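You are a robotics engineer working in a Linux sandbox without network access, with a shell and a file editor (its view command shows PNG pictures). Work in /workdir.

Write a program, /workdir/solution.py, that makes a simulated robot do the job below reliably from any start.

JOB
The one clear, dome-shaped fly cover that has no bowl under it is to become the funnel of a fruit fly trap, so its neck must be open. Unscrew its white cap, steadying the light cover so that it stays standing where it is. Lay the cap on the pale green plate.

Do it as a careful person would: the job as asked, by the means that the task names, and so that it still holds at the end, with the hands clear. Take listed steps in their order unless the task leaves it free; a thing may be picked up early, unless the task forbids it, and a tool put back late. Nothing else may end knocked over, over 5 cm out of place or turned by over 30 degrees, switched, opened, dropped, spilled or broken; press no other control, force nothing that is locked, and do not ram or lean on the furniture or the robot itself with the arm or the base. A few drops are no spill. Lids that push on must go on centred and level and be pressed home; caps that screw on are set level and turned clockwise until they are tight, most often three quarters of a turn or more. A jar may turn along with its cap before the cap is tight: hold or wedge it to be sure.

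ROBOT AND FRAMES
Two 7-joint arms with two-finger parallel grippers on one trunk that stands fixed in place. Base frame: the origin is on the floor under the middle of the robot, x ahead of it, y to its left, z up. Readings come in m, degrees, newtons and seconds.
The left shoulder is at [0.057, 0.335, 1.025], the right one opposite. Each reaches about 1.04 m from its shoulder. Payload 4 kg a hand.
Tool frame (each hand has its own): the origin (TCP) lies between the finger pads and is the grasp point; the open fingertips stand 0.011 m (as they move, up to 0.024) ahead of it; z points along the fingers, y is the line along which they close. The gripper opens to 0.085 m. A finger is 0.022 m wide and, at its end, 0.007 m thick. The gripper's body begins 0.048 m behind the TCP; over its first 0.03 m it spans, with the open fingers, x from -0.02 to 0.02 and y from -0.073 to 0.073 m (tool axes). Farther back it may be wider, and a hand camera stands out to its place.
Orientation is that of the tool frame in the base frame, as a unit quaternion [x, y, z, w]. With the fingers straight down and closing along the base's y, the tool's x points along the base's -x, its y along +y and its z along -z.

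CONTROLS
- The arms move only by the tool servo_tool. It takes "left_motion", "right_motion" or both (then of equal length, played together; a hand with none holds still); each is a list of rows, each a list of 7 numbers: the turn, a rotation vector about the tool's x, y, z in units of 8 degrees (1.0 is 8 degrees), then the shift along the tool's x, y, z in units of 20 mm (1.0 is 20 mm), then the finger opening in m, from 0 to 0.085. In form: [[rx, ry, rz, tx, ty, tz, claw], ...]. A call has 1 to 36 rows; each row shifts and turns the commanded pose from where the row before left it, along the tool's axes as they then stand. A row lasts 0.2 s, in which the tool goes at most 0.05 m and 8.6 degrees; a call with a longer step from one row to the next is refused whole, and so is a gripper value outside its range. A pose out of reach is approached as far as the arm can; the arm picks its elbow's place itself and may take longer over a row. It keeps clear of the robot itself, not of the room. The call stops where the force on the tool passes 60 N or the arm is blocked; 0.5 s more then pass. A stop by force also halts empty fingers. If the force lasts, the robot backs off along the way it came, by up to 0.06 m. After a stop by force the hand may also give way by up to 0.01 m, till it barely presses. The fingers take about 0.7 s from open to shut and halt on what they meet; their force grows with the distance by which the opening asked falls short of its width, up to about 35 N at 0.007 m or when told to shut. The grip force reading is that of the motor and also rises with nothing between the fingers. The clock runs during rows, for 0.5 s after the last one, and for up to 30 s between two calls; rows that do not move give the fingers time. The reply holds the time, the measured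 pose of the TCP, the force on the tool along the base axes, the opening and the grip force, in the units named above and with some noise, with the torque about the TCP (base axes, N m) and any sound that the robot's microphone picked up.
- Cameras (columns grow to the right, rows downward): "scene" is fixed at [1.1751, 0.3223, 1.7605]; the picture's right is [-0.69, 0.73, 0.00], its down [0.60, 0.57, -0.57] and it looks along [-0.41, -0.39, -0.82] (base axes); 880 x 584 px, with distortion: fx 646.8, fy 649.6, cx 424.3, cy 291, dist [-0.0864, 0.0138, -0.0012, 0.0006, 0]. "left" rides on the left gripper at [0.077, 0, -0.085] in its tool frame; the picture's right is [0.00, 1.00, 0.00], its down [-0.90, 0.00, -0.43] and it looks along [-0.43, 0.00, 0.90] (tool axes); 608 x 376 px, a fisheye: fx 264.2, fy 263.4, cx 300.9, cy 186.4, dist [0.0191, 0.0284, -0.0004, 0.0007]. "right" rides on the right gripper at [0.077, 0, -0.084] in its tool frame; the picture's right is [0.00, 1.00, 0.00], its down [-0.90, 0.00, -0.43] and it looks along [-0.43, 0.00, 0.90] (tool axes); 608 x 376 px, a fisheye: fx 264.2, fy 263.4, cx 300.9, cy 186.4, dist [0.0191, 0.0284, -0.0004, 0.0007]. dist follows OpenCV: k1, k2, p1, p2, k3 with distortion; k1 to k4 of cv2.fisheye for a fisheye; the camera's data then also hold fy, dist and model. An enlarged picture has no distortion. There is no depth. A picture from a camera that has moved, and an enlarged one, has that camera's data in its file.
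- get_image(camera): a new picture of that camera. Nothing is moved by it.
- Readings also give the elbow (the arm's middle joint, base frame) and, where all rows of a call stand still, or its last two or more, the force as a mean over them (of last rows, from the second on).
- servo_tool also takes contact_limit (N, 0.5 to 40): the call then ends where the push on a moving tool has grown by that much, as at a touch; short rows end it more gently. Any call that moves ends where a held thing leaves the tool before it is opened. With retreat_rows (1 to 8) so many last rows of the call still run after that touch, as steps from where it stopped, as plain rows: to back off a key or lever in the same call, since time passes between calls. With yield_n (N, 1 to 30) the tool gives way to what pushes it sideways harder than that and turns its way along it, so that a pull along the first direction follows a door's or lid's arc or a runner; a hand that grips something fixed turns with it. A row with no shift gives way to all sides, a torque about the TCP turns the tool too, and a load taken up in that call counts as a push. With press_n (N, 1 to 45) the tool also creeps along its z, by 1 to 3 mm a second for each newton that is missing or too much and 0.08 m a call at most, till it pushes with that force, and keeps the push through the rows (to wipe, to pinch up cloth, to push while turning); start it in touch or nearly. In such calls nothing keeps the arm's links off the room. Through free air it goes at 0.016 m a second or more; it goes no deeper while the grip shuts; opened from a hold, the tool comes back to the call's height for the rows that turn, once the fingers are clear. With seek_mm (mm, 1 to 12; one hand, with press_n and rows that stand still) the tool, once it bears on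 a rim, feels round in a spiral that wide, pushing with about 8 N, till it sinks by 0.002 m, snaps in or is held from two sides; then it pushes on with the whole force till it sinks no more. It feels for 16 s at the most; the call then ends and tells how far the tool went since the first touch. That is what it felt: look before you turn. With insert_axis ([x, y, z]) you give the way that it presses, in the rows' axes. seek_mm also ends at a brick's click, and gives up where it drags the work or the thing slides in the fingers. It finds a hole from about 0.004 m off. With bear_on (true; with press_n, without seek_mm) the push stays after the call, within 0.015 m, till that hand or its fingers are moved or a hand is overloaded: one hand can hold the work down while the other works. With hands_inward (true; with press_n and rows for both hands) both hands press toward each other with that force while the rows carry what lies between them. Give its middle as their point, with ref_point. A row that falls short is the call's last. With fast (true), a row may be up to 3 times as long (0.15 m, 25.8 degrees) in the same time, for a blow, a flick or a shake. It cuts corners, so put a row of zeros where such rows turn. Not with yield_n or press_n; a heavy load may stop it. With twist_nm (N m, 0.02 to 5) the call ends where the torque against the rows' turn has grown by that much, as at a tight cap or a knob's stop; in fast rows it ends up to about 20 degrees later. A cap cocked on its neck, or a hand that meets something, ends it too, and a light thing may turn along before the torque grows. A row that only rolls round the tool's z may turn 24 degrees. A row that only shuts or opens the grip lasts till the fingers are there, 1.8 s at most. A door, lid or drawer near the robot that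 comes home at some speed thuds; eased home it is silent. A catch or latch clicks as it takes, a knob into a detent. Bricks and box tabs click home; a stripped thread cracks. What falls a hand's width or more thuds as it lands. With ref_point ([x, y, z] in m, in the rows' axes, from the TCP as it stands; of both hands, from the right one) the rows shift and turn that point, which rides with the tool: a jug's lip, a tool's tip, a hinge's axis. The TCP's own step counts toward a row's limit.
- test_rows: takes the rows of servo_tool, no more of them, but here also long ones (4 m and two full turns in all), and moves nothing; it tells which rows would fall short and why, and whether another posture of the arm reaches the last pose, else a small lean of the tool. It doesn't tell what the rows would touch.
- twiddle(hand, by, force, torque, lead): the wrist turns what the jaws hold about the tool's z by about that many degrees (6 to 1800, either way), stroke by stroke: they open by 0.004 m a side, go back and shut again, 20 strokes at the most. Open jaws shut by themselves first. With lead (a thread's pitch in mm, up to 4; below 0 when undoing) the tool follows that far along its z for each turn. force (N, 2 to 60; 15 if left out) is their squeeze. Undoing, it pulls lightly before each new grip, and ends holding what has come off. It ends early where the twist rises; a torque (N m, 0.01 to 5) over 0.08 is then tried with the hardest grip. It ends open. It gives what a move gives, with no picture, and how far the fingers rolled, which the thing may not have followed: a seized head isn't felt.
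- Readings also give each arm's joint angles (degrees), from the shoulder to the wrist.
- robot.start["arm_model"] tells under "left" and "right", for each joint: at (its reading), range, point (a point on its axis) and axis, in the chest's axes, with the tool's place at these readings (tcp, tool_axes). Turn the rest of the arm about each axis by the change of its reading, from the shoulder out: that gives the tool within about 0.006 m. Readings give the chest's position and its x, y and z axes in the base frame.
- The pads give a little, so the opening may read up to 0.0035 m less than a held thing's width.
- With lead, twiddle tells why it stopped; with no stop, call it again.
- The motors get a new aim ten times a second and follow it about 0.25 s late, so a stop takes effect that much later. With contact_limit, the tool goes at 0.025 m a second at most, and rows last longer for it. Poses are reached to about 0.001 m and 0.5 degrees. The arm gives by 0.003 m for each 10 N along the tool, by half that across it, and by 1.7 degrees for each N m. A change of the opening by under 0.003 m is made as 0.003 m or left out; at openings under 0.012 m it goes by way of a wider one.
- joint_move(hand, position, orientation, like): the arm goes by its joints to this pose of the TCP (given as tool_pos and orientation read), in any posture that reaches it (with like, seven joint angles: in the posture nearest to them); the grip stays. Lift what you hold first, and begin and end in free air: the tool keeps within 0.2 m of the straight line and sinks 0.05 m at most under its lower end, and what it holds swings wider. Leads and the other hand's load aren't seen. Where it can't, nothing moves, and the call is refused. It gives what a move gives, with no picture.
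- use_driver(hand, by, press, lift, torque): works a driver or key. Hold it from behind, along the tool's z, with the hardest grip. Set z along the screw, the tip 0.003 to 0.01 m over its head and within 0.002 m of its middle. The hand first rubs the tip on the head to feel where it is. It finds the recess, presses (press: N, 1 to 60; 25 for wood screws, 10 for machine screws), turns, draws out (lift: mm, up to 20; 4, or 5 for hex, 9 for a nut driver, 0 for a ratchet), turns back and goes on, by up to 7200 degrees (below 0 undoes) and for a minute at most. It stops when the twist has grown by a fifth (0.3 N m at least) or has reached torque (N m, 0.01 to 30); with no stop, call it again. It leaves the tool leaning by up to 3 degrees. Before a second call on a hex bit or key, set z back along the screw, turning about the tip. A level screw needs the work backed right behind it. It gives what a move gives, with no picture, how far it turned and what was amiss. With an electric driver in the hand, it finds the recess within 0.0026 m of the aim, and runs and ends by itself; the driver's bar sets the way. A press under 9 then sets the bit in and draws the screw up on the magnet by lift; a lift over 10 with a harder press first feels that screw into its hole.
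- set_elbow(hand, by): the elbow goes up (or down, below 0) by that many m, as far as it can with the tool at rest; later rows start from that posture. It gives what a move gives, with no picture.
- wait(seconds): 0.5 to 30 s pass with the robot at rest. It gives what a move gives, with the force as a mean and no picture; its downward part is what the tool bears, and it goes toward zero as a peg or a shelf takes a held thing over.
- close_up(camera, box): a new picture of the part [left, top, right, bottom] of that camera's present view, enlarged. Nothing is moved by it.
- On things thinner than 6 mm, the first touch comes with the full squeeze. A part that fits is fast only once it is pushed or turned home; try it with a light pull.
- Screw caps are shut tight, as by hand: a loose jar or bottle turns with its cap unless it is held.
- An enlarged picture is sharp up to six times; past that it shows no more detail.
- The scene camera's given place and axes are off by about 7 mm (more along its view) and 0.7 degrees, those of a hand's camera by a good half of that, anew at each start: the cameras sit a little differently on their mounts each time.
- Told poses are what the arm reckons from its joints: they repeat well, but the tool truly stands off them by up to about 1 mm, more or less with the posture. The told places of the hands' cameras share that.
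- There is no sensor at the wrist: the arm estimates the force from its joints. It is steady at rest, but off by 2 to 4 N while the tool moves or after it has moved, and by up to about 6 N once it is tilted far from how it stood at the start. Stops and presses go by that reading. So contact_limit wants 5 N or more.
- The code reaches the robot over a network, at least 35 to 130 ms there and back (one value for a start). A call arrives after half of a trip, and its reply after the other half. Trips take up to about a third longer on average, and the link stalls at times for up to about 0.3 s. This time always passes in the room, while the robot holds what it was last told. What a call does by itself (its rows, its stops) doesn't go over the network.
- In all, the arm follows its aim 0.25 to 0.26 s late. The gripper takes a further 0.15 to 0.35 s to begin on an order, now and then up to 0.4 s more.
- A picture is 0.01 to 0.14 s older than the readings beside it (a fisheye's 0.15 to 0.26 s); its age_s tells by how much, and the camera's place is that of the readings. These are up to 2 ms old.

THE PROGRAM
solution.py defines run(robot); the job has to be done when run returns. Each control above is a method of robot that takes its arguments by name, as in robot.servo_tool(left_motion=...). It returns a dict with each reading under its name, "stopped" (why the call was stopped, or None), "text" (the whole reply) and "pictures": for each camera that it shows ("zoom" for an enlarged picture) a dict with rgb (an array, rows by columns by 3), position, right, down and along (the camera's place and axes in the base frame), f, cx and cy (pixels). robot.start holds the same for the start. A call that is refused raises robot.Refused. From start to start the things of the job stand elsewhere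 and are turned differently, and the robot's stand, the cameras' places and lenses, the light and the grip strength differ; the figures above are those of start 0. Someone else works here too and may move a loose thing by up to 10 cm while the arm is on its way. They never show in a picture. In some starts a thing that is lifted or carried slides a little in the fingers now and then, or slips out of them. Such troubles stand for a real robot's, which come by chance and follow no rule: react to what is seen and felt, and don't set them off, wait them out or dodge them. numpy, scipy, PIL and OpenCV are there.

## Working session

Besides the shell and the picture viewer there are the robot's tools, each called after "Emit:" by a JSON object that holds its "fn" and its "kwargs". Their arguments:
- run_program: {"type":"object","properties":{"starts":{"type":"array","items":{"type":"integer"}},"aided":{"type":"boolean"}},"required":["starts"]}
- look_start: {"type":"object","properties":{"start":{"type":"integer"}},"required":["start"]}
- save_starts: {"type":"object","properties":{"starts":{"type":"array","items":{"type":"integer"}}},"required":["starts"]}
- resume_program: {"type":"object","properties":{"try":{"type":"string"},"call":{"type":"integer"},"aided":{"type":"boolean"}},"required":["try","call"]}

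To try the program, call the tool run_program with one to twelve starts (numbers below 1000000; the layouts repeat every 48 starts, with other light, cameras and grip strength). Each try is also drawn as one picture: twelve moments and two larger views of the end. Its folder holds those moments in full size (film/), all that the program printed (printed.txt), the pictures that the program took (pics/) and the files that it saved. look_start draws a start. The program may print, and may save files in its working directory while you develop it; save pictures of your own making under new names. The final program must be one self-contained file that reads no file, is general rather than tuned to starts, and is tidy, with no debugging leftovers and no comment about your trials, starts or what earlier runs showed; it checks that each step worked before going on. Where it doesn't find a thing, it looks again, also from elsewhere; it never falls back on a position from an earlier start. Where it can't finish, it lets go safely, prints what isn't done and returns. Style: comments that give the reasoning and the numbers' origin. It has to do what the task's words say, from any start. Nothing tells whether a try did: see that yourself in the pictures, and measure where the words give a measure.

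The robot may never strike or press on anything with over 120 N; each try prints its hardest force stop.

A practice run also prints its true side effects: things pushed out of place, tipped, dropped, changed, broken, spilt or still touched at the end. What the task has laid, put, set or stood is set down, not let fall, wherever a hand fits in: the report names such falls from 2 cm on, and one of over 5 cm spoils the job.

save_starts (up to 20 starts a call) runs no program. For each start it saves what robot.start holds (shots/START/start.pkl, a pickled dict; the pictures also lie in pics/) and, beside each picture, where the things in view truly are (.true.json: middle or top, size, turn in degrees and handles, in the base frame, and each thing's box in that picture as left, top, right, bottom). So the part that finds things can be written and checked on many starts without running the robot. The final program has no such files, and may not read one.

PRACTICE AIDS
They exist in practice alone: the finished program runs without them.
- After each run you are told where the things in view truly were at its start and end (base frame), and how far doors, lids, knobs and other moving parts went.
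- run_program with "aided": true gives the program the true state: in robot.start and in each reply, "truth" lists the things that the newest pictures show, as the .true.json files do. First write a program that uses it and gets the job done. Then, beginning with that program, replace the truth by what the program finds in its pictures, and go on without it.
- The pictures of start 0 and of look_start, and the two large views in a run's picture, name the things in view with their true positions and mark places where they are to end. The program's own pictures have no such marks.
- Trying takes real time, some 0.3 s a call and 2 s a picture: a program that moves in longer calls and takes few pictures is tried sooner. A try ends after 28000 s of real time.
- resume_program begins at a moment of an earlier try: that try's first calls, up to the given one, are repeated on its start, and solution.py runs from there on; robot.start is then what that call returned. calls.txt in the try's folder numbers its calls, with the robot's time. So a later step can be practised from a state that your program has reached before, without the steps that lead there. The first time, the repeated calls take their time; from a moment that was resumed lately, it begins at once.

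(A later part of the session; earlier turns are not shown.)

View /workdir/runs/022_start1065/film.png

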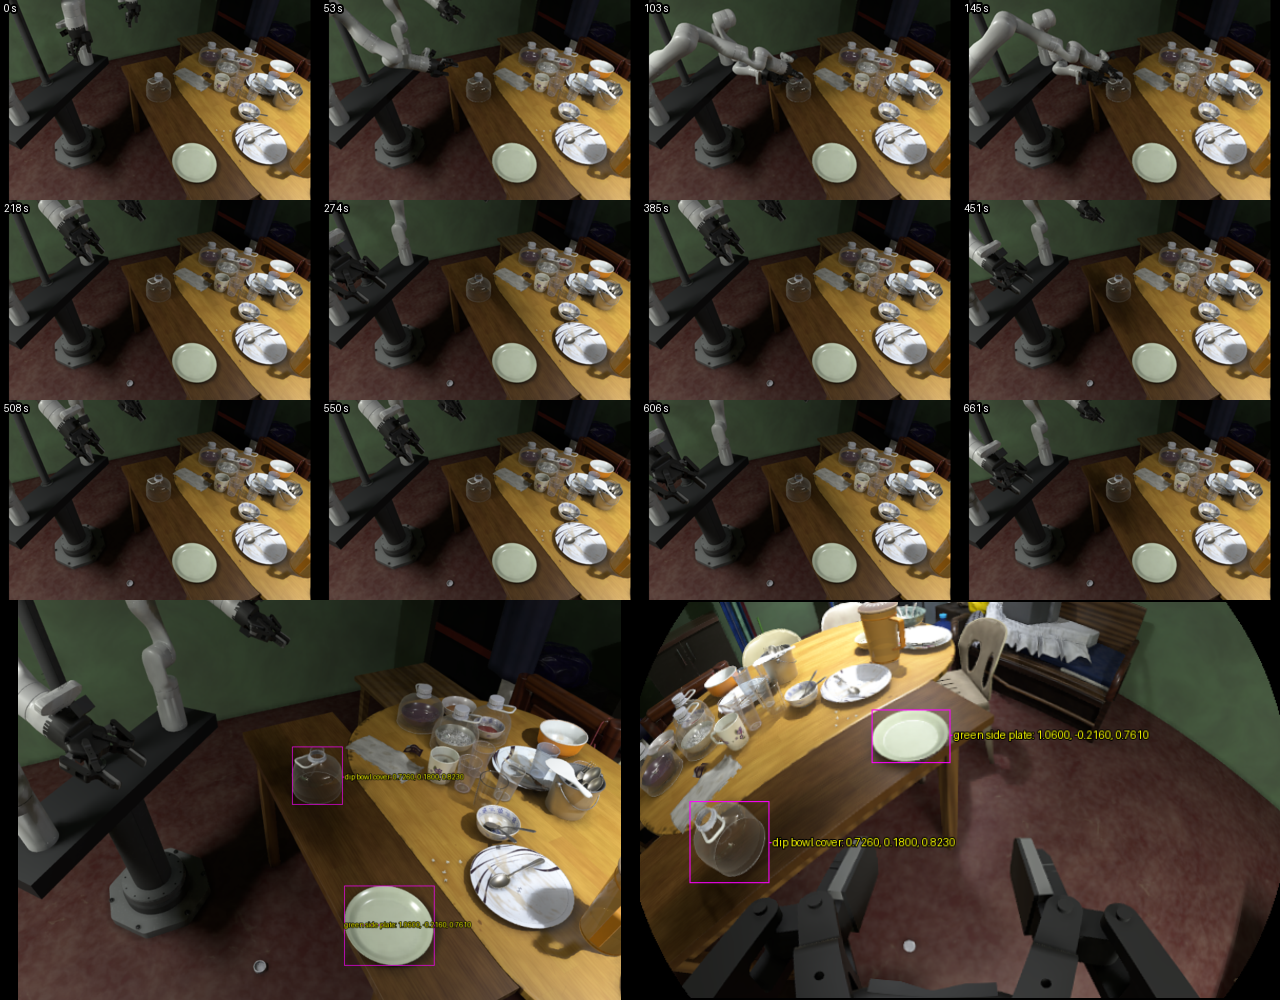

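Emit:
{"fn": "run_program", "kwargs": {"starts": [1078,1079,1080,1081,1082,1083,1084,1085,1086,1087,1088,1089]}}

```text
start 1078: the program ran to its end; ended at 187 s after 110 calls; force stops 0; side effects: none; picture: runs/023_start1078/film.png
truly, at the start (base frame, m): dip bowl cover middle [0.828, -0.121, 0.823], turned -176.0 degrees; green side plate middle [1.032, -0.305, 0.761], turned -172.0 degrees
truly, at the end (base frame, m): dip bowl cover middle [0.828, -0.121, 0.823], turned -175.0 degrees; green side plate middle [1.032, -0.305, 0.761], turned -172.0 degrees
Done: the cover stands with its neck open, and its cap lies on the plate.

start 1079: the program ran to its end; ended at 194 s after 110 calls; force stops 0; side effects: none; picture: runs/023_start1079/film.png
truly, at the start (base frame, m): dip bowl cover middle [0.711, 0.148, 0.823], turned 7.0 degrees; green side plate middle [1.107, -0.211, 0.761], turned 20.0 degrees; dip bowl cover cap middle [0.711, 0.148, 0.892], turned 7.0 degrees
truly, at the end (base frame, m): dip bowl cover middle [0.71, 0.151, 0.823], turned 5.0 degrees; green side plate middle [1.107, -0.211, 0.761], turned 19.0 degrees
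Done: the cover stands with its neck open, and its cap lies on the plate.

start 1080: the program ran to its end; ended at 233 s after 132 calls; force stops 0; side effects: none; picture: runs/023_start1080/film.png
truly, at the start (base frame, m): dip bowl cover middle [0.732, 0.075, 0.823], turned -73.0 degrees; green side plate middle [1.143, -0.302, 0.761], turned 72.0 degrees; dip bowl cover cap middle [0.732, 0.075, 0.892], turned -73.0 degrees
truly, at the end (base frame, m): dip bowl cover middle [0.731, 0.074, 0.823], turned -72.0 degrees; green side plate middle [1.143, -0.302, 0.761], turned 72.0 degrees
Done: the cover stands with its neck open, and its cap lies on the plate.

start 1081: the program ran to its end; ended at 232 s after 132 calls; force stops 0; side effects: none; picture: runs/023_start1081/film.png
truly, at the start (base frame, m): dip bowl cover middle [0.765, 0.051, 0.823], turned -72.0 degrees; green side plate middle [1.031, -0.24, 0.761], turned 117.0 degrees; dip bowl cover cap middle [0.765, 0.051, 0.892], turned -72.0 degrees
truly, at the end (base frame, m): dip bowl cover middle [0.764, 0.051, 0.823], turned -71.0 degrees; green side plate middle [1.031, -0.24, 0.761], turned 117.0 degrees
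Done: the cover stands with its neck open, and its cap lies on the plate.

start 1082: the program ran to its end; ended at 216 s after 110 calls; force stops 0; side effects: none; picture: runs/023_start1082/film.png
truly, at the start (base frame, m): dip bowl cover middle [0.936, -0.094, 0.823], turned 62.0 degrees; green side plate middle [1.115, -0.365, 0.761], turned 127.0 degrees
truly, at the end (base frame, m): dip bowl cover middle [0.937, -0.094, 0.823], turned 64.0 degrees; green side plate middle [1.115, -0.365, 0.761], turned 127.0 degrees
Done: the cover stands with its neck open, and its cap lies on the plate.

start 1083: the program ran to its end; ended at 189 s after 110 calls; force stops 0; side effects: none; picture: runs/023_start1083/film.png
truly, at the start (base frame, m): dip bowl cover middle [0.687, 0.033, 0.823], turned 96.0 degrees; green side plate middle [0.921, -0.168, 0.761], turned 25.0 degrees; dip bowl cover cap middle [0.687, 0.033, 0.892], turned 96.0 degrees
truly, at the end (base frame, m): dip bowl cover middle [0.688, 0.033, 0.823], turned 96.0 degrees; green side plate middle [0.921, -0.168, 0.761], turned 25.0 degrees
Done: the cover stands with its neck open, and its cap lies on the plate.

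start 1084: the program ran to its end; ended at 191 s after 110 calls; force stops 0; side effects: none; picture: runs/023_start1084/film.png
truly, at the start (base frame, m): dip bowl cover middle [0.744, 0.095, 0.823], turned 100.0 degrees; green side plate middle [1.037, -0.157, 0.761], turned -48.0 degrees; dip bowl cover cap middle [0.744, 0.095, 0.892], turned 100.0 degrees
truly, at the end (base frame, m): dip bowl cover middle [0.745, 0.096, 0.823], turned 100.0 degrees; green side plate middle [1.037, -0.157, 0.761], turned -48.0 degrees
Done: the cover stands with its neck open, and its cap lies on the plate.

start 1085: the program ran to its end; ended at 235 s after 132 calls; force stops 0; side effects: none; picture: runs/023_start1085/film.png
truly, at the start (base frame, m): dip bowl cover middle [0.684, 0.127, 0.823], turned -21.0 degrees; green side plate middle [1.059, -0.177, 0.761], turned 147.0 degrees; dip bowl cover cap middle [0.684, 0.127, 0.892], turned -21.0 degrees
truly, at the end (base frame, m): dip bowl cover middle [0.683, 0.125, 0.823], turned -20.0 degrees; green side plate middle [1.059, -0.177, 0.761], turned 147.0 degrees
Done: the cover stands with its neck open, and its cap lies on the plate.

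start 1086: the program ran to its end; ended at 256 s after 132 calls; force stops 0; side effects: none; picture: runs/023_start1086/film.png
truly, at the start (base frame, m): dip bowl cover middle [0.976, 0.114, 0.823], turned -61.0 degrees; green side plate middle [1.028, -0.157, 0.761], turned 40.0 degrees
truly, at the end (base frame, m): dip bowl cover middle [0.976, 0.114, 0.823], turned -61.0 degrees; green side plate middle [1.028, -0.157, 0.761], turned 40.0 degrees
Done: the cover stands with its neck open, and its cap lies on the plate.

start 1087: the program ran to its end; ended at 195 s after 110 calls; force stops 0; side effects: none; picture: runs/023_start1087/film.png
truly, at the start (base frame, m): dip bowl cover middle [0.798, 0.007, 0.823], turned 6.0 degrees; green side plate middle [1.075, -0.289, 0.761], turned 177.0 degrees
truly, at the end (base frame, m): dip bowl cover middle [0.797, 0.007, 0.823], turned 7.0 degrees; green side plate middle [1.075, -0.289, 0.761], turned 177.0 degrees
Done: the cover stands with its neck open, and its cap lies on the plate.

start 1088: the program ran to its end; ended at 230 s after 130 calls; force stops 0; side effects: none; picture: runs/023_start1088/film.png
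truly, at the start (base frame, m): dip bowl cover middle [0.793, -0.02, 0.823], turned -29.0 degrees; green side plate middle [0.979, -0.258, 0.761], turned 88.0 degrees; dip bowl cover cap middle [0.793, -0.02, 0.892], turned -29.0 degrees
truly, at the end (base frame, m): dip bowl cover middle [0.791, -0.021, 0.823], turned -28.0 degrees; green side plate middle [0.979, -0.258, 0.761], turned 88.0 degrees
Done: the cover stands with its neck open, and its cap lies on the plate.

start 1089: the program ran to its end; ended at 314 s after 176 calls; force stops 0; side effects: none; picture: runs/023_start1089/film.png
truly, at the start (base frame, m): dip bowl cover middle [0.813, 0.005, 0.823], turned -47.0 degrees; green side plate middle [1.048, -0.171, 0.761], turned 133.0 degrees; dip bowl cover cap middle [0.813, 0.005, 0.892], turned -47.0 degrees
truly, at the end (base frame, m): dip bowl cover middle [0.813, 0.005, 0.823], turned -47.0 degrees; green side plate middle [1.048, -0.171, 0.761], turned 133.0 degrees
Trouble: the cover is not where it was.
Done: the cover stands with its neck open, and its cap lies on the plate.
```

Emit:
{"fn": "run_program", "kwargs": {"starts": [1090,1091,1092,1093,1094,1095,1096,1097,1098,1099,1100,1101]}}

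```text
start 1090: the program ran to its end; ended at 233 s after 134 calls; force stops 0; side effects: none; picture: runs/024_start1090/film.png
truly, at the start (base frame, m): dip bowl cover middle [0.788, 0.072, 0.823], turned -74.0 degrees; green side plate middle [0.962, -0.229, 0.761], turned 155.0 degrees; dip bowl cover cap middle [0.788, 0.072, 0.892], turned -74.0 degrees
truly, at the end (base frame, m): dip bowl cover middle [0.787, 0.071, 0.823], turned -72.0 degrees; green side plate middle [0.962, -0.229, 0.761], turned 155.0 degrees
Done: the cover stands with its neck open, and its cap lies on the plate.

start 1091: the program ran to its end; ended at 245 s after 132 calls; force stops 0; side effects: none; picture: runs/024_start1091/film.png
truly, at the start (base frame, m): dip bowl cover middle [0.953, 0.054, 0.823], turned -130.0 degrees; green side plate middle [1.095, -0.27, 0.761], turned -146.0 degrees
truly, at the end (base frame, m): dip bowl cover middle [0.952, 0.055, 0.823], turned -128.0 degrees; green side plate middle [1.095, -0.27, 0.761], turned -146.0 degrees
Done: the cover stands with its neck open, and its cap lies on the plate.

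start 1092: the program ran to its end; ended at 192 s after 110 calls; force stops 0; side effects: none; picture: runs/024_start1092/film.png
truly, at the start (base frame, m): dip bowl cover middle [0.747, 0.145, 0.823], turned 85.0 degrees; green side plate middle [1.05, -0.167, 0.761], turned -44.0 degrees; dip bowl cover cap middle [0.747, 0.145, 0.892], turned 85.0 degrees
truly, at the end (base frame, m): dip bowl cover middle [0.748, 0.145, 0.823], turned 86.0 degrees; green side plate middle [1.05, -0.167, 0.761], turned -44.0 degrees
Done: the cover stands with its neck open, and its cap lies on the plate.

start 1093: the program ran to its end; ended at 331 s after 172 calls; force stops 0; side effects: none; picture: runs/024_start1093/film.png
truly, at the start (base frame, m): dip bowl cover middle [0.875, 0.092, 0.823], turned 4.0 degrees; green side plate middle [1.168, -0.216, 0.761], turned -124.0 degrees; dip bowl cover cap middle [0.875, 0.092, 0.892], turned 4.0 degrees
truly, at the end (base frame, m): dip bowl cover middle [0.874, 0.091, 0.823], turned 15.0 degrees; green side plate middle [1.168, -0.216, 0.761], turned -124.0 degrees
Done: the cover stands with its neck open, and its cap lies on the plate.

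start 1094: the program ran to its end; ended at 244 s after 132 calls; force stops 0; side effects: none; picture: runs/024_start1094/film.png
truly, at the start (base frame, m): dip bowl cover middle [0.658, 0.1, 0.823], turned -41.0 degrees; green side plate middle [1.023, -0.258, 0.761], turned -143.0 degrees; dip bowl cover cap middle [0.658, 0.1, 0.892], turned -41.0 degrees
truly, at the end (base frame, m): dip bowl cover middle [0.657, 0.098, 0.823], turned -39.0 degrees; green side plate middle [1.023, -0.258, 0.761], turned -143.0 degrees
Done: the cover stands with its neck open, and its cap lies on the plate.

start 1095: the program ran to its end; ended at 235 s after 132 calls; force stops 0; side effects: none; picture: runs/024_start1095/film.png
truly, at the start (base frame, m): dip bowl cover middle [0.803, 0.083, 0.823], turned -142.0 degrees; green side plate middle [1.111, -0.271, 0.761], turned 148.0 degrees; dip bowl cover cap middle [0.803, 0.083, 0.892], turned -142.0 degrees
truly, at the end (base frame, m): dip bowl cover middle [0.802, 0.083, 0.823], turned -142.0 degrees; green side plate middle [1.111, -0.271, 0.761], turned 148.0 degrees
Done: the cover stands with its neck open, and its cap lies on the plate.

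start 1096: the program ran to its end; ended at 239 s after 132 calls; force stops 0; side effects: none; picture: runs/024_start1096/film.png
truly, at the start (base frame, m): dip bowl cover middle [0.76, 0.066, 0.823], turned -32.0 degrees; green side plate middle [1.02, -0.288, 0.761], turned 97.0 degrees; dip bowl cover cap middle [0.76, 0.066, 0.892], turned -32.0 degrees
truly, at the end (base frame, m): dip bowl cover middle [0.76, 0.066, 0.823], turned -32.0 degrees; green side plate middle [1.02, -0.288, 0.761], turned 97.0 degrees
Done: the cover stands with its neck open, and its cap lies on the plate.

start 1097: the program ran to its end; ended at 229 s after 130 calls; force stops 0; side effects: none; picture: runs/024_start1097/film.png
truly, at the start (base frame, m): dip bowl cover middle [0.822, -0.059, 0.823], turned 26.0 degrees; green side plate middle [1.085, -0.277, 0.761], turned 43.0 degrees
truly, at the end (base frame, m): dip bowl cover middle [0.822, -0.061, 0.823], turned 27.0 degrees; green side plate middle [1.085, -0.278, 0.761], turned 43.0 degrees
Done: the cover stands with its neck open, and its cap lies on the plate.

start 1098: the program ran to its end; ended at 230 s after 132 calls; force stops 0; side effects: none; picture: runs/024_start1098/film.png
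truly, at the start (base frame, m): dip bowl cover middle [0.733, 0.099, 0.823], turned -128.0 degrees; green side plate middle [1.144, -0.352, 0.761], turned 130.0 degrees; dip bowl cover cap middle [0.733, 0.099, 0.892], turned -128.0 degrees
truly, at the end (base frame, m): dip bowl cover middle [0.733, 0.098, 0.823], turned -128.0 degrees; green side plate middle [1.144, -0.352, 0.761], turned 130.0 degrees
Done: the cover stands with its neck open, and its cap lies on the plate.

start 1099: the program ran to its end; ended at 354 s after 184 calls; force stops 0; side effects: none; picture: runs/024_start1099/film.png
truly, at the start (base frame, m): dip bowl cover middle [0.784, 0.11, 0.823], turned -128.0 degrees; green side plate middle [1.163, -0.275, 0.761], turned -140.0 degrees; dip bowl cover cap middle [0.784, 0.11, 0.892], turned -128.0 degrees
truly, at the end (base frame, m): dip bowl cover middle [0.784, 0.109, 0.823], turned -128.0 degrees; green side plate middle [1.163, -0.275, 0.761], turned -140.0 degrees
Trouble: the cap has slipped out of the fingers.
Trouble: the cap has slipped out of the fingers.
Done: the cover stands with its neck open, and its cap lies on the plate.

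start 1100: the program ran to its end; ended at 196 s after 110 calls; force stops 0; side effects: none; picture: runs/024_start1100/film.png
truly, at the start (base frame, m): dip bowl cover middle [0.804, 0.08, 0.823], turned 11.0 degrees; green side plate middle [1.134, -0.244, 0.761], turned -44.0 degrees; dip bowl cover cap middle [0.804, 0.08, 0.892], turned 11.0 degrees
truly, at the end (base frame, m): dip bowl cover middle [0.805, 0.078, 0.823], turned 13.0 degrees; green side plate middle [1.134, -0.244, 0.761], turned -44.0 degrees
Done: the cover stands with its neck open, and its cap lies on the plate.

start 1101: the program ran to its end; ended at 193 s after 110 calls; force stops 0; side effects: none; picture: runs/024_start1101/film.png
truly, at the start (base frame, m): dip bowl cover middle [0.775, 0.068, 0.823], turned 23.0 degrees; green side plate middle [0.978, -0.15, 0.761], turned -167.0 degrees; dip bowl cover cap middle [0.775, 0.068, 0.892], turned 23.0 degrees
truly, at the end (base frame, m): dip bowl cover middle [0.775, 0.068, 0.823], turned 23.0 degrees; green side plate middle [0.978, -0.15, 0.761], turned -167.0 degrees
Done: the cover stands with its neck open, and its cap lies on the plate.
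```

```bash
cd /workdir && ls && ls runs | tail -50 && wc -l src/*.py && cat dev/mk.sh
```

```text
dev
pics
runs
shots
solution.py
src
src_aided
start0
020_start1038
020_start1052
021_start1056
021_start1058
021_start1059
021_start1060
021_start1061
021_start1062
021_start1063
021_start1064
021_start1065
021_start1066
021_start1067
021_start1068
022_start1063
022_start1064
022_start1065
022_start1068
022_start1069
022_start1071
022_start1072
022_start1073
022_start1074
022_start1075
022_start1076
022_start1077
023_start1078
023_start1079
023_start1080
023_start1081
023_start1082
023_start1083
023_start1084
023_start1085
023_start1086
023_start1087
023_start1088
023_start1089
024_start1090
024_start1091
024_start1092
024_start1093
024_start1094
024_start1095
024_start1096
024_start1097
024_start1098
024_start1099
024_start1100
024_start1101
  221 src/a_head.py
  286 src/b_vision.py
  221 src/c_plan.py
   85 src/d_motion.py
  391 src/e_job.py
 1204 total
cat src/a_head.py src/b_vision.py src/c_plan.py src/d_motion.py src/e_job.py "$@" > solution.py
```

```bash
cd /workdir && cat src/a_head.py src/b_vision.py
```

```text
"""Unscrew the cap of the empty fly cover and lay it on the pale green plate.

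The cover stands too far off for a grip from straight above, and it is so light
that it creeps away from a finger that presses on its dome. So one hand pinches
its carrying loop while the other turns the cap from the side, stroke by stroke,
and lifts it off. Where that grip doesn't reach the plate, the cap is put on the
table and taken up again with a flatter one.

The work goes in rounds. Each begins with a look at how things stand and ends
with the hands clear, so a cover that was moved or a cap that slipped only costs
one more round, and the last round is the check of the result.

Lengths are in m, angles in degrees. A pose is (TCP position, matrix whose
columns are the tool's axes), both in the base frame.
"""
from types import SimpleNamespace

import cv2
import numpy as np
from scipy import ndimage
from scipy.optimize import least_squares
from scipy.spatial.distance import cdist
from scipy.spatial.transform import Rotation

# Shapes of the things, measured in rectified pictures. Heights on the cover
# count from the top of its shut cap.
CAP_R, CAP_H = 0.025, 0.017
COLLAR_R, COLLAR_Z = 0.0215, -0.021     # the white ring that shows once the cap is off
COVER_R, COVER_H = 0.077, 0.150
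COVER_OUTLINE = np.array([(0, 0), (CAP_R, 0), (CAP_R, -0.029), (0.0275, -0.029),
                          (0.0275, -0.036), (0.046, -0.051), (0.063, -0.062),
                          (0.071, -0.074), (COVER_R, -0.100), (COVER_R, -COVER_H)])
# The loop is a U of 7 mm tube in a plane that rises outward. Half of its middle
# line, as (outward, sideways):
LOOP_HALF = np.array([(0.020, 0.0238), (0.053, 0.0255), (0.059, 0.0245),
                      (0.0636, 0.021), (0.067, 0.016), (0.068, 0.010), (0.068, 0)])
LOOP_SPOTS = ((0.050, 0.0253), (0.057, 0.025), (0.0636, 0.021), (0.068, 0.008))  # to pinch it
LOOP_R, LOOP_Z, LOOP_SLOPE = 0.0036, -0.0335, 0.135
PLATE_R, PLATE_H = 0.101, 0.022
WELL_R, WELL_H, RIM_R = 0.072, 0.004, 0.092     # its flat middle, and where the slope ends
# The thread: the cap rises 3 mm in the three quarters of a turn that free it.
THREAD_TURN, THREAD_RISE = 270, 0.003
USUAL_TABLE = 0.75      # a dining table's height: the level searched till it has been measured

HANDS = ("left", "right")
CAMERAS = ("scene", *HANDS)
SIDE = {"left": 1, "right": -1}     # sign of y on that hand's side
UP = np.array([0.0, 0.0, 1.0])
# Openings: 6 mm of play on each side of the cap and of the loop's tube.
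CAP_OPEN, LOOP_OPEN = 0.062, 0.019
PICK_OPEN = 0.075                   # with no other hand beside it
CAP_SHUT = 0.035                    # over 7 mm short of the cap: the full squeeze
FLAT_DIP = 24                       # the box under the wrist then just clears the table


class Trouble(Exception):
    """A step did not work; the text tells what was seen or felt."""


# ---------------------------------------------------------------- geometry

def unit(v):
    return np.asarray(v, float) / np.linalg.norm(v)


def heading(azimuth):
    a = np.radians(azimuth)
    return np.stack([np.cos(a), np.sin(a), np.zeros_like(a)], -1)


def azimuth_of(v):
    return np.degrees(np.arctan2(v[1], v[0]))


def level_distance(a, b):
    return np.linalg.norm((a - b)[..., :2], axis=-1)


def at_height(point, z):
    return np.r_[point[:2], z]


def turn(axis, angle):
    return Rotation.from_rotvec(np.radians(angle) * np.asarray(axis, float)).as_matrix()


def facing(azimuth, dip, roll=0):
    """Tool axes: fingers toward the azimuth and dipping; unrolled, the camera is on top."""
    z = np.cos(np.radians(dip)) * heading(azimuth) - np.sin(np.radians(dip)) * UP
    y = heading(azimuth - 90)
    return np.column_stack([np.cross(y, z), y, z]) @ turn(UP, roll)


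def backed(pose, back=0.0, up=0.0):
    return pose[0] - back * pose[1][:, 2] + up * UP, pose[1]


def loop_points(top, yaw, flat):
    """Points (outward, sideways) of the loop's plane, in the base frame."""
    flat = np.asarray(flat)
    return (top + LOOP_Z * UP + flat[..., :1] * (heading(yaw) + LOOP_SLOPE * UP)
            + flat[..., 1:] * heading(yaw + 90))


def loop_line(count):
    """Evenly spaced (outward, sideways) points along the whole loop."""
    line = np.vstack([LOOP_HALF, LOOP_HALF[-2::-1] * (1, -1)])
    s = np.r_[0, np.cumsum(np.linalg.norm(np.diff(line, axis=0), axis=1))]
    at = np.linspace(0, s[-1], count)
    return np.column_stack([np.interp(at, s, line[:, 0]), np.interp(at, s, line[:, 1])])


def fingertip(opening):
    """How far the tips stand ahead of the TCP: they swing on links of 57 mm."""
    return np.sqrt(0.0572 ** 2 - (opening / 2 - 0.0055) ** 2) - 0.033


def hand_shape(opening):
    """Balls (x, y, z, radius) in the tool frame that fill the hand's pictured outline."""
    h, tip = opening / 2, fingertip(opening)
    paired = [  # (one end, other end, radius), mirrored in x and in y
        ((0.0075, h + 0.0035, tip - 0.003), (0.0075, h + 0.0035, tip - 0.038), 0.004),  # pad
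        ((0, h + 0.008, tip - 0.011), (0, h + 0.008, tip - 0.042), 0.006),              # finger
        ((0.007, h + 0.023, tip - 0.050), (0.007, 0.057 + h / 5, -0.066 - h / 2), 0.008),  # links
        ((0.012, h + 0.0065, tip - 0.045), (0.012, 0.013, -0.080), 0.008),
        ((0, 0, -0.070), (0, 0.024, -0.085), 0.022)]                                    # palm
    single = [((0, 0, -0.128), (0, 0, -0.310), 0.046),                # wrist
              ((0, 0, -0.300), (0, 0, -0.320), 0.062),                # its bending joint
              ((-0.042, 0, -0.097), (-0.042, 0, -0.110), 0.021),      # box under the wrist
              ((0.055, 0, -0.115), (0.082, 0, -0.100), 0.021),        # camera
              ((0.057, -0.03, -0.153), (0.057, 0.03, -0.153), 0.026)]  # housing behind it
    balls = []
    for parts, mirrors in ((paired, [(1, 1), (1, -1), (-1, 1), (-1, -1)]), (single, [(1, 1)])):
        for a, b, radius in parts:
            count = int(np.linalg.norm(np.subtract(a, b)) / (1.3 * radius)) + 2
            balls += [(x * mx, y * my, z, radius)
                      for x, y, z in np.linspace(a, b, count) for mx, my in mirrors]
    return np.unique(np.round(balls, 5) + 0.0, axis=0)


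def placed(shape, pose):
    return np.column_stack([shape[:, :3] @ pose[1].T + pose[0], shape[:, 3]])


def gap(a, b):
    return (cdist(a[:, :3], b[:, :3]) - a[:, 3:] - b[:, 3]).min()


def gap_to_dome(balls, top):
    """Least distance from the balls to a cover's body and cap (its loop is left out)."""
    rz = np.column_stack([level_distance(balls[:, :3], top), balls[:, 2] - top[2]])
    a, ab = COVER_OUTLINE[:-1], np.diff(COVER_OUTLINE, axis=0)
    t = np.clip(((rz[:, None] - a) * ab).sum(-1) / (ab ** 2).sum(-1), 0, 1)
    distance = np.linalg.norm(rz[:, None] - a - t[..., None] * ab, axis=-1).min(1)
    inside = (rz[:, 1] < 0) & (rz[:, 0] < np.interp(-rz[:, 1], -COVER_OUTLINE[1:, 1], COVER_OUTLINE[1:, 0]))
    return (np.where(inside, -distance, distance) - balls[:, 3]).min()


def gap_to_column(balls, top):
    """The same for the upright cylinder that holds a cover with its loop, however that is turned."""
    outside = np.maximum([level_distance(balls[:, :3], top) - COVER_R, balls[:, 2] - top[2]], 0)
    return (np.hypot(*outside) - balls[:, 3]).min()


def plate_surface(distance):
    """Height of the plate's top over the table, at a distance from its middle."""
    return np.interp(distance, (WELL_R, RIM_R, PLATE_R + 0.005, PLATE_R + 0.02), (WELL_H, PLATE_H, PLATE_H, 0))


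def gap_to_plate(balls, plate):
    """Least height of the balls over the plate and the table round it."""
    return (balls[:, 2] - balls[:, 3] - plate[2] - plate_surface(level_distance(balls[:, :3], plate))).min()


class Arm:
    """One arm's kinematics, from the model that the robot gives at the start."""

    def __init__(self, start, hand):
        model = start["arm_model"][hand]
        chest, origin = np.array(start["chest axes"]).T, np.array(start["chest position"])
        self.at, self.range = np.array(model["at"]), np.array(model["range"])
        self.points = np.array(model["point"]) @ chest.T + origin
        self.axes = [unit(chest @ axis) for axis in model["axis"]]
        self.tool = chest @ model["tcp"] + origin, chest @ np.array(model["tool_axes"]).T
        self.shoulder = np.r_[self.points[0, :2], self.points[1, 2]]
        joints = [self.shoulder, self.points[3], self.points[5], self.tool[0]]
        self.upper, self.fore, self.wrist = np.linalg.norm(np.diff(joints, axis=0), axis=1)

    def forward(self, angles):
        p, axes = self.tool
        for i in reversed(range(7)):
            r = turn(self.axes[i], angles[i] - self.at[i])
            p, axes = self.points[i] + r @ (p - self.points[i]), r @ axes
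        return p, axes

    def posture(self, pose):
        """Joint angles for a pose, with the elbow up and the rolling joints far from their ends."""
        def misfit(q):
            p, axes = self.forward(q)
            twist = Rotation.from_matrix(axes @ pose[1].T).as_rotvec()
            return np.r_[p - pose[0], 0.2 * twist, 1e-5 * q[[2, 4, 6]] * (3, 1, 1)]
        fits = [least_squares(misfit, [10, 50, 0, 70, 0, bend, 0], bounds=self.range.T, x_scale=50)
                for bend in (-40, 40)]
        return min(fits, key=lambda fit: fit.cost).x

    def slack(self, pose):
        """How much farther the arm could stretch; -1 where elbow or wrist would bend near an end."""
        to_wrist = pose[0] - self.wrist * pose[1][:, 2] - self.shoulder
        d = np.linalg.norm(to_wrist)
        if d < np.linalg.norm(self.upper * heading(0.0) + self.fore * heading(self.range[3, 1] - 6)):
            return -1.0
        cos = np.clip((d * d + self.fore ** 2 - self.upper ** 2) / (2 * d * self.fore), -1, 1)
        forearm = turn(unit(np.cross(UP, to_wrist)), np.degrees(np.arccos(cos))) @ to_wrist / d
        if forearm @ pose[1][:, 2] < np.cos(np.radians(self.range[5, 1] - 15)):
            return -1.0
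        return self.upper + self.fore - d

    def bearing(self, point):
        return azimuth_of(point - self.shoulder)


# ---------------------------------------------------------------- pictures

DARK = np.log(12 + 35)      # the black fingers stay under 35 of 255, white things over it


def project(pic, points):
    """Pixel places of base-frame points, by the lens model that comes with the picture."""
    d = np.asarray(points) - pic["position"]
    x, y, z = d @ pic["right"], d @ pic["down"], d @ pic["along"]
    k = pic.get("dist")
    if pic.get("model") == "fisheye":
        r = np.hypot(x, y) + 1e-12
        t = np.arctan2(r, z)
        t = t * np.polyval([*k[::-1], 1], t * t)
        a, b = x / r * t, y / r * t
    else:
        a, b = x / np.maximum(z, 1e-3), y / np.maximum(z, 1e-3)
        if k is not None:
            r2 = np.minimum(a * a + b * b, 1.5)     # past the corners the polynomial would fold back
            g = np.polyval([k[4], k[1], k[0], 1], r2)
            a, b = (a * g + 2 * k[2] * a * b + k[3] * (r2 + 2 * a * a),
                    b * g + 2 * k[3] * a * b + k[2] * (r2 + 2 * b * b))
    return np.stack([pic["cx"] + pic["f"] * a, pic["cy"] + pic.get("fy", pic["f"]) * b], -1)


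def in_view(pic, points):
    pixel = project(pic, points)
    return np.all((pixel > 1) & (pixel < np.array(pic["rgb"].shape[1::-1]) - 2), axis=-1)


def footprint(pic, point):
    """Width of a pixel at a point."""
    return np.linalg.norm(point - pic["position"]) / pic["f"]


def shades(pic, points, blur):
    """Log colours at a grid of points. In logs, edges are as strong in shade as in light."""
    middle = points[tuple(np.array(points.shape[:2]) // 2)]
    image = cv2.GaussianBlur(pic["rgb"].astype(np.float32), (0, 0), max(0.6, blur / footprint(pic, middle)))
    pixel = project(pic, points).astype(np.float32)
    return np.log(cv2.remap(image, pixel, None, cv2.INTER_LINEAR, borderMode=cv2.BORDER_REPLICATE) + 12)


def circle(centre, radii, count=90):
    """Level rings round a centre: one row per azimuth, one column per radius."""
    return centre + heading(np.arange(count) * 360 / count)[:, None] * np.atleast_1d(radii)[:, None]


def edge_field(image):
    """Doubled-angle direction of the edges, length near 1 from a contrast of 3 % a cell on.

    Doubling drops the sign, as a white thing is darker than glare and lighter than wood.
    """
    g = cv2.Sobel(image, -1, 1, 0, scale=0.125) + 1j * cv2.Sobel(image, -1, 0, 1, scale=0.125)
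    return (g * g).mean(-1) / ((np.abs(g) ** 2).mean(-1) + 0.015 ** 2)


def level_grid(centre, span, radius):
    """Level grid that holds any circle within the span round a centre; 16 cells make its radius."""
    steps = np.arange(-int(16 * span / radius) - 30, int(16 * span / radius) + 31) * radius / 16
    return centre + np.stack([*np.meshgrid(steps, steps), np.zeros((len(steps),) * 2)], -1)


def ring_map(pic, grid):
    """For each cell, the share of a circle round it that runs along edges."""
    field = edge_field(shades(pic, grid, 0.5 * np.linalg.norm(grid[0, 1] - grid[0, 0]))) * in_view(pic, grid)
    z = np.arange(-19, 20) + 1j * np.arange(-19, 20)[:, None]
    weight = np.exp(-0.5 * ((np.abs(z) - 16) / 0.8) ** 2)
    kernel = weight / weight.sum() * np.exp(2j * np.angle(z))
    return sum(cv2.filter2D(part(field), -1, part(kernel)) for part in (np.real, np.imag))


def patch_map(pic, grid, brightest):
    """For each cell, how much more of the cap's hue lies within its radius than well outside."""
    red, blue, green = hues(pic, grid)
    like = np.exp(-0.5 * (np.hypot(red, blue) / 0.045) ** 2)        # a third of the step to the plate's hue
    like *= (green > DARK) & (green < brightest) & in_view(pic, grid)
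    distance = np.hypot(*np.mgrid[-29:30, -29:30])
    inside, outside = distance < 15, (distance > 23) & (distance < 29)
    return cv2.filter2D(like, -1, inside / inside.sum() - outside / outside.sum())


def peaks(score, grid, span, least):
    """The best ten local maxima within the span round the grid's middle, as (score, place)."""
    near = np.linalg.norm(grid - grid.mean((0, 1)), axis=-1) <= span
    peak = (score == ndimage.maximum_filter(score, 9)) & near & (score > least)
    order = np.argsort(-score[peak])[:10]
    return list(zip(score[peak][order], grid[peak][order]))


def fit_ring(pic, centre, radius):
    """Fit a circle to the edges near a guess. Returns its centre, its size over the true one,
    and the share of it that lies on an edge.

    On the side toward the camera the thing's lower parts add edges, so the rough first
    fit leaves that side out.
    """
    size, blur = radius, max(0.008 * radius, 0.6 * footprint(pic, centre))
    away = unit(at_height(centre - pic["position"], 0))
    for band, nearest in ((0.12 * radius, -0.35 * radius), (0.05 * radius, -np.inf)):
        radii = size + np.linspace(-1, 1, 41) * (band + 2 * blur)
        points = circle(centre, radii)
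        image = ndimage.gaussian_filter1d(shades(pic, points, blur), 0.7, axis=0, mode="wrap")
        edge = np.linalg.norm(np.gradient(image, radii, axis=1), axis=-1) * blur
        nearness = np.exp(-0.5 * ((radii - size) / band) ** 2)
        best = np.argmax(edge * nearness * (edge == ndimage.maximum_filter1d(edge, 3, axis=1)), axis=1)
        rows = np.arange(len(best))
        found = points[rows, best]
        weight = (edge[rows, best] > 0.012) & in_view(pic, found) & ((found - centre) @ away > nearest)
        tolerance = 0.012 * radius + 0.5 * blur
        fit = least_squares(lambda c: weight * (np.hypot(*(found[:, :2] - c[:2]).T) - c[2]) / tolerance,
                            [*centre[:2], size], loss="cauchy", x_scale=radius)
        centre, size = np.r_[fit.x[:2], centre[2]], fit.x[2]
    return centre, size / radius, np.mean(weight * (np.abs(fit.fun) < 1.5))


def rings(pic, centre, span, radius, least):
    """Level circles of that radius within the span round a centre, best first."""
    grid, found = level_grid(centre, span, radius), []
    for score, guess in peaks(ring_map(pic, grid), grid, span, least):
        place, size, share = fit_ring(pic, guess, radius)
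        if share > 0.65 and abs(size - 1) < 0.12:
            found.append(SimpleNamespace(score=score, place=place, size=size, pic=pic))
    return found


def hues(pic, points):
    """Red and blue over green (logs) at the points, less those of the cap in that camera, and green."""
    r, g, b = np.moveaxis(shades(pic, points, 0.001), -1, 0)
    return r - g - pic["white"][0], b - g - pic["white"][1], g


def is_wood(pic, points):
    """Brown and yellow wood lack as much blue as they have red to spare; carpet, cloth and bowls don't."""
    red, blue, _ = hues(pic, points)
    return (red > 0.05) & (-blue > 0.7 * red) & in_view(pic, points)


def hidden_by_cap(pic, top, points):
    """Whether the lines of sight to points below the cap pass through it or its collar."""
    rays = points - pic["position"]
    heights = top[2] - np.linspace(0, 0.036, 5)
    crossings = pic["position"] + rays[..., None, :] * ((heights - pic["position"][2]) / rays[..., 2:])[..., None]
    return level_distance(crossings, top).min(-1) < CAP_R + 0.004


def loop_scores(pic, top, yaws):
    """For each yaw, the share of the loop's two edges that is seen; hidden stretches count a third."""
    cell = 0.0008
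    steps = np.arange(-110, 111) * cell
    centre = top + LOOP_Z * UP
    view = unit(centre - pic["position"])
    across = unit(np.cross(view, UP))
    axes = np.array([across, np.cross(view, across)])
    grid = centre + np.stack(np.meshgrid(steps, steps), -1) @ axes
    field = edge_field(shades(pic, grid, 0.6 * cell)) * in_view(pic, grid)
    tube = np.array([loop_points(top, yaw, loop_line(40)) for yaw in yaws])
    rays = tube - pic["position"]
    scale = np.linalg.norm(centre - pic["position"]) / (rays @ view)
    middle = (rays * scale[..., None]) @ axes.T @ (1, 1j)
    normal = 1j * np.gradient(middle, axis=1)
    normal /= np.abs(normal)
    seen = 0
    for side in (1, -1):
        at = (middle + side * LOOP_R * scale * normal - steps[0] * (1 + 1j)) / cell
        seen += np.real(ndimage.map_coordinates(field, [at.imag, at.real], order=1) * np.conj(normal) ** 2) / 2
    return np.where(hidden_by_cap(pic, top, tube), 0.33, seen).mean(1)


def covers_in(pic, top, span, shut):
    """Covers, known by their loop and by the round of their cap or, if not shut, of their collar."""
    radius, z, found = *((CAP_R, 0) if shut else (COLLAR_R, COLLAR_Z)), []
    for cover in rings(pic, top + z * UP, span, radius, 0.5):
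        red, blue, green = np.median(hues(pic, circle(cover.place, (0.007, 0.017))), axis=(1, 2))
        if shut and (max(abs(red), abs(blue)) > 0.13 or green < DARK):      # more than a colour cast
            continue
        cover.place, cover.shut = cover.place - z * UP, shut
        cover.white = np.add(pic["white"], (red, blue))
        cover.loop = loop_scores(pic, cover.place, np.arange(360))
        cover.score += cover.loop.max()
        if cover.loop.max() > 0.45:
            found.append(cover)
    return sorted(found, key=lambda cover: -cover.score)


def is_empty(cover):
    """Whether table shows through the cover's wall where a bowl would be."""
    inside = circle(cover.place + (0.03 - COVER_H) * UP, np.linspace(0.01, 0.05, 5))
    wood = is_wood(dict(cover.pic, white=cover.white), inside)[~hidden_by_cap(cover.pic, cover.place, inside)]
    return len(wood) > 50 and wood.mean() > 0.7


def plates_in(pic, centre, span):
    """Pale green plates; their place is on the table. Hand and glare may hide half of one."""
    found = []
    for plate in rings(pic, centre + PLATE_H * UP, span, PLATE_R, 0.35):
        red, blue, green = hues(pic, circle(plate.place, (0.07, 0.08, 0.09)))
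        pale = (red < 0.02) & (blue < -0.06) & (blue > -0.3) & (green > DARK)
        if pale.mean() > 0.35:
            plate.place, plate.score = plate.place - PLATE_H * UP, plate.score + pale.mean()
            plate.brightness = np.median(green[pale])
            found.append(plate)
    return sorted(found, key=lambda plate: -plate.score)


def caps_in(pic, centre, span, brightest=np.inf):
    """Loose caps. Their hue tells them where they lie aslant or upside down and the round is poor."""
    grid, found = level_grid(centre, span, CAP_R), []
    both = ring_map(pic, grid) + patch_map(pic, grid - CAP_H / 2 * UP, brightest)
    for score, guess in peaks(both, grid, span, 0.9):       # either cue alone gives 1 at the most
        place, _, share = fit_ring(pic, guess, CAP_R)
        found.append(SimpleNamespace(score=score, place=place if share > 0.8 else guess, pic=pic))
    return found


def agreed(finds):
    """The find that the pictures back best, as the nearest camera has it, and the sum of their scores."""
    def backers(find):      # the scene camera's errors come to 4 cm on the table
        near = [other for other in finds if level_distance(other.place, find.place) < 0.045]
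        return {id(other.pic): other for other in sorted(near, key=lambda other: other.score)}.values()
    group = max(map(backers, finds), key=lambda group: sum(find.score for find in group), default=[])
    nearest = min(group, key=lambda find: np.linalg.norm(find.pic["position"] - find.place), default=None)
    return nearest, sum(find.score for find in group)


def reposed(pic, position, rotation):
    return dict(pic, position=position, **{axis: rotation @ pic[axis] for axis in ("right", "down", "along")})


class Eyes:
    """Takes pictures, and puts into their data what has been learnt about each camera."""

    def __init__(self, rig):
        self.rig, self.mount = rig, {}
        self.white = dict.fromkeys(CAMERAS, (0.0, 0.0))     # the cap's hue
        self.error = dict.fromkeys(HANDS, np.zeros(6))      # shift and turn on the mount, in tool axes
        for hand in HANDS:
            (p, axes), pic = rig.pose(hand), rig.robot.start["pictures"][hand]
            self.mount[hand] = reposed(pic, (pic["position"] - p) @ axes, axes.T)

    def picture(self, camera, point=None, radius=0.0):
        """A camera's whole view, or a hand camera's enlargement of a ball round a point."""
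        if camera == "scene":
            pic = self.rig.robot.get_image(camera=camera)["pictures"][camera]
            return dict(pic, camera=camera, white=self.white[camera])
        self.rig.settle(camera)     # a picture is a quarter of a second older than its pose
        (p, axes), mount, error = self.rig.pose(camera), self.mount[camera], self.error[camera]
        lens = reposed(mount, p + axes @ mount["position"], axes)
        if point is not None and in_view(lens, point):
            size = np.array(lens["rgb"].shape[1::-1]) - 1
            half = min(lens["f"] * np.arctan(radius / np.linalg.norm(point - lens["position"])), size[1] / 2)
            middle = np.clip(project(lens, point), half, size - half)
            box = np.r_[middle - half, middle + half].astype(int).tolist()
            pic = self.rig.robot.close_up(camera=camera, box=box)["pictures"]["zoom"]
        else:
            pic = self.rig.robot.get_image(camera=camera)["pictures"][camera]
        pic = reposed(pic, pic["position"] + axes @ error[:3], turn(axes @ error[3:], 1))
        return dict(pic, camera=camera, white=self.white[camera], tool_axes=axes)

    def calibrate(self, sights):
        """Fit the cap's top and both cameras' mounts to sights of it; returns the top.

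        A mount's error rolls with the hand and the cap doesn't, which tells them apart.
        Across a line of sight the arm's 1 mm counts, along it the cap's size in the picture.
        """
        spread = np.r_[0.01, np.tile([0.0025] * 3 + [0.25] * 3, 2)]     # of that size, and of the mounts

        def misses(x):
            rows = []
            for sight in sights:
                eye, axes = sight.pic["position"], sight.pic["tool_axes"]
                error = x[4:].reshape(2, 6)[HANDS.index(sight.pic["camera"])] - self.error[sight.pic["camera"]]
                ray = turn(axes @ error[3:], 1) @ (sight.place - eye) * (1 + x[3]) / sight.size
                miss = eye + axes @ error[:3] + ray - x[:3]
                along = miss @ unit(ray)
                rows.append([*(miss - along * unit(ray)) / 0.0008, along / (0.01 * np.linalg.norm(ray))])
            return np.array(rows)

        fit = least_squares(lambda x: np.r_[misses(x).ravel(), x[3:] / spread],
                            np.r_[sights[0].place, np.zeros(13)], x_scale=np.r_[[0.001] * 3, spread])
        if np.linalg.norm(misses(fit.x)[:, :3], axis=1).max() > 4:
            raise Trouble("the views of the cover don't agree")
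        self.error = dict(zip(HANDS, fit.x[4:].reshape(2, 6)))
        return fit.x[:3]
```

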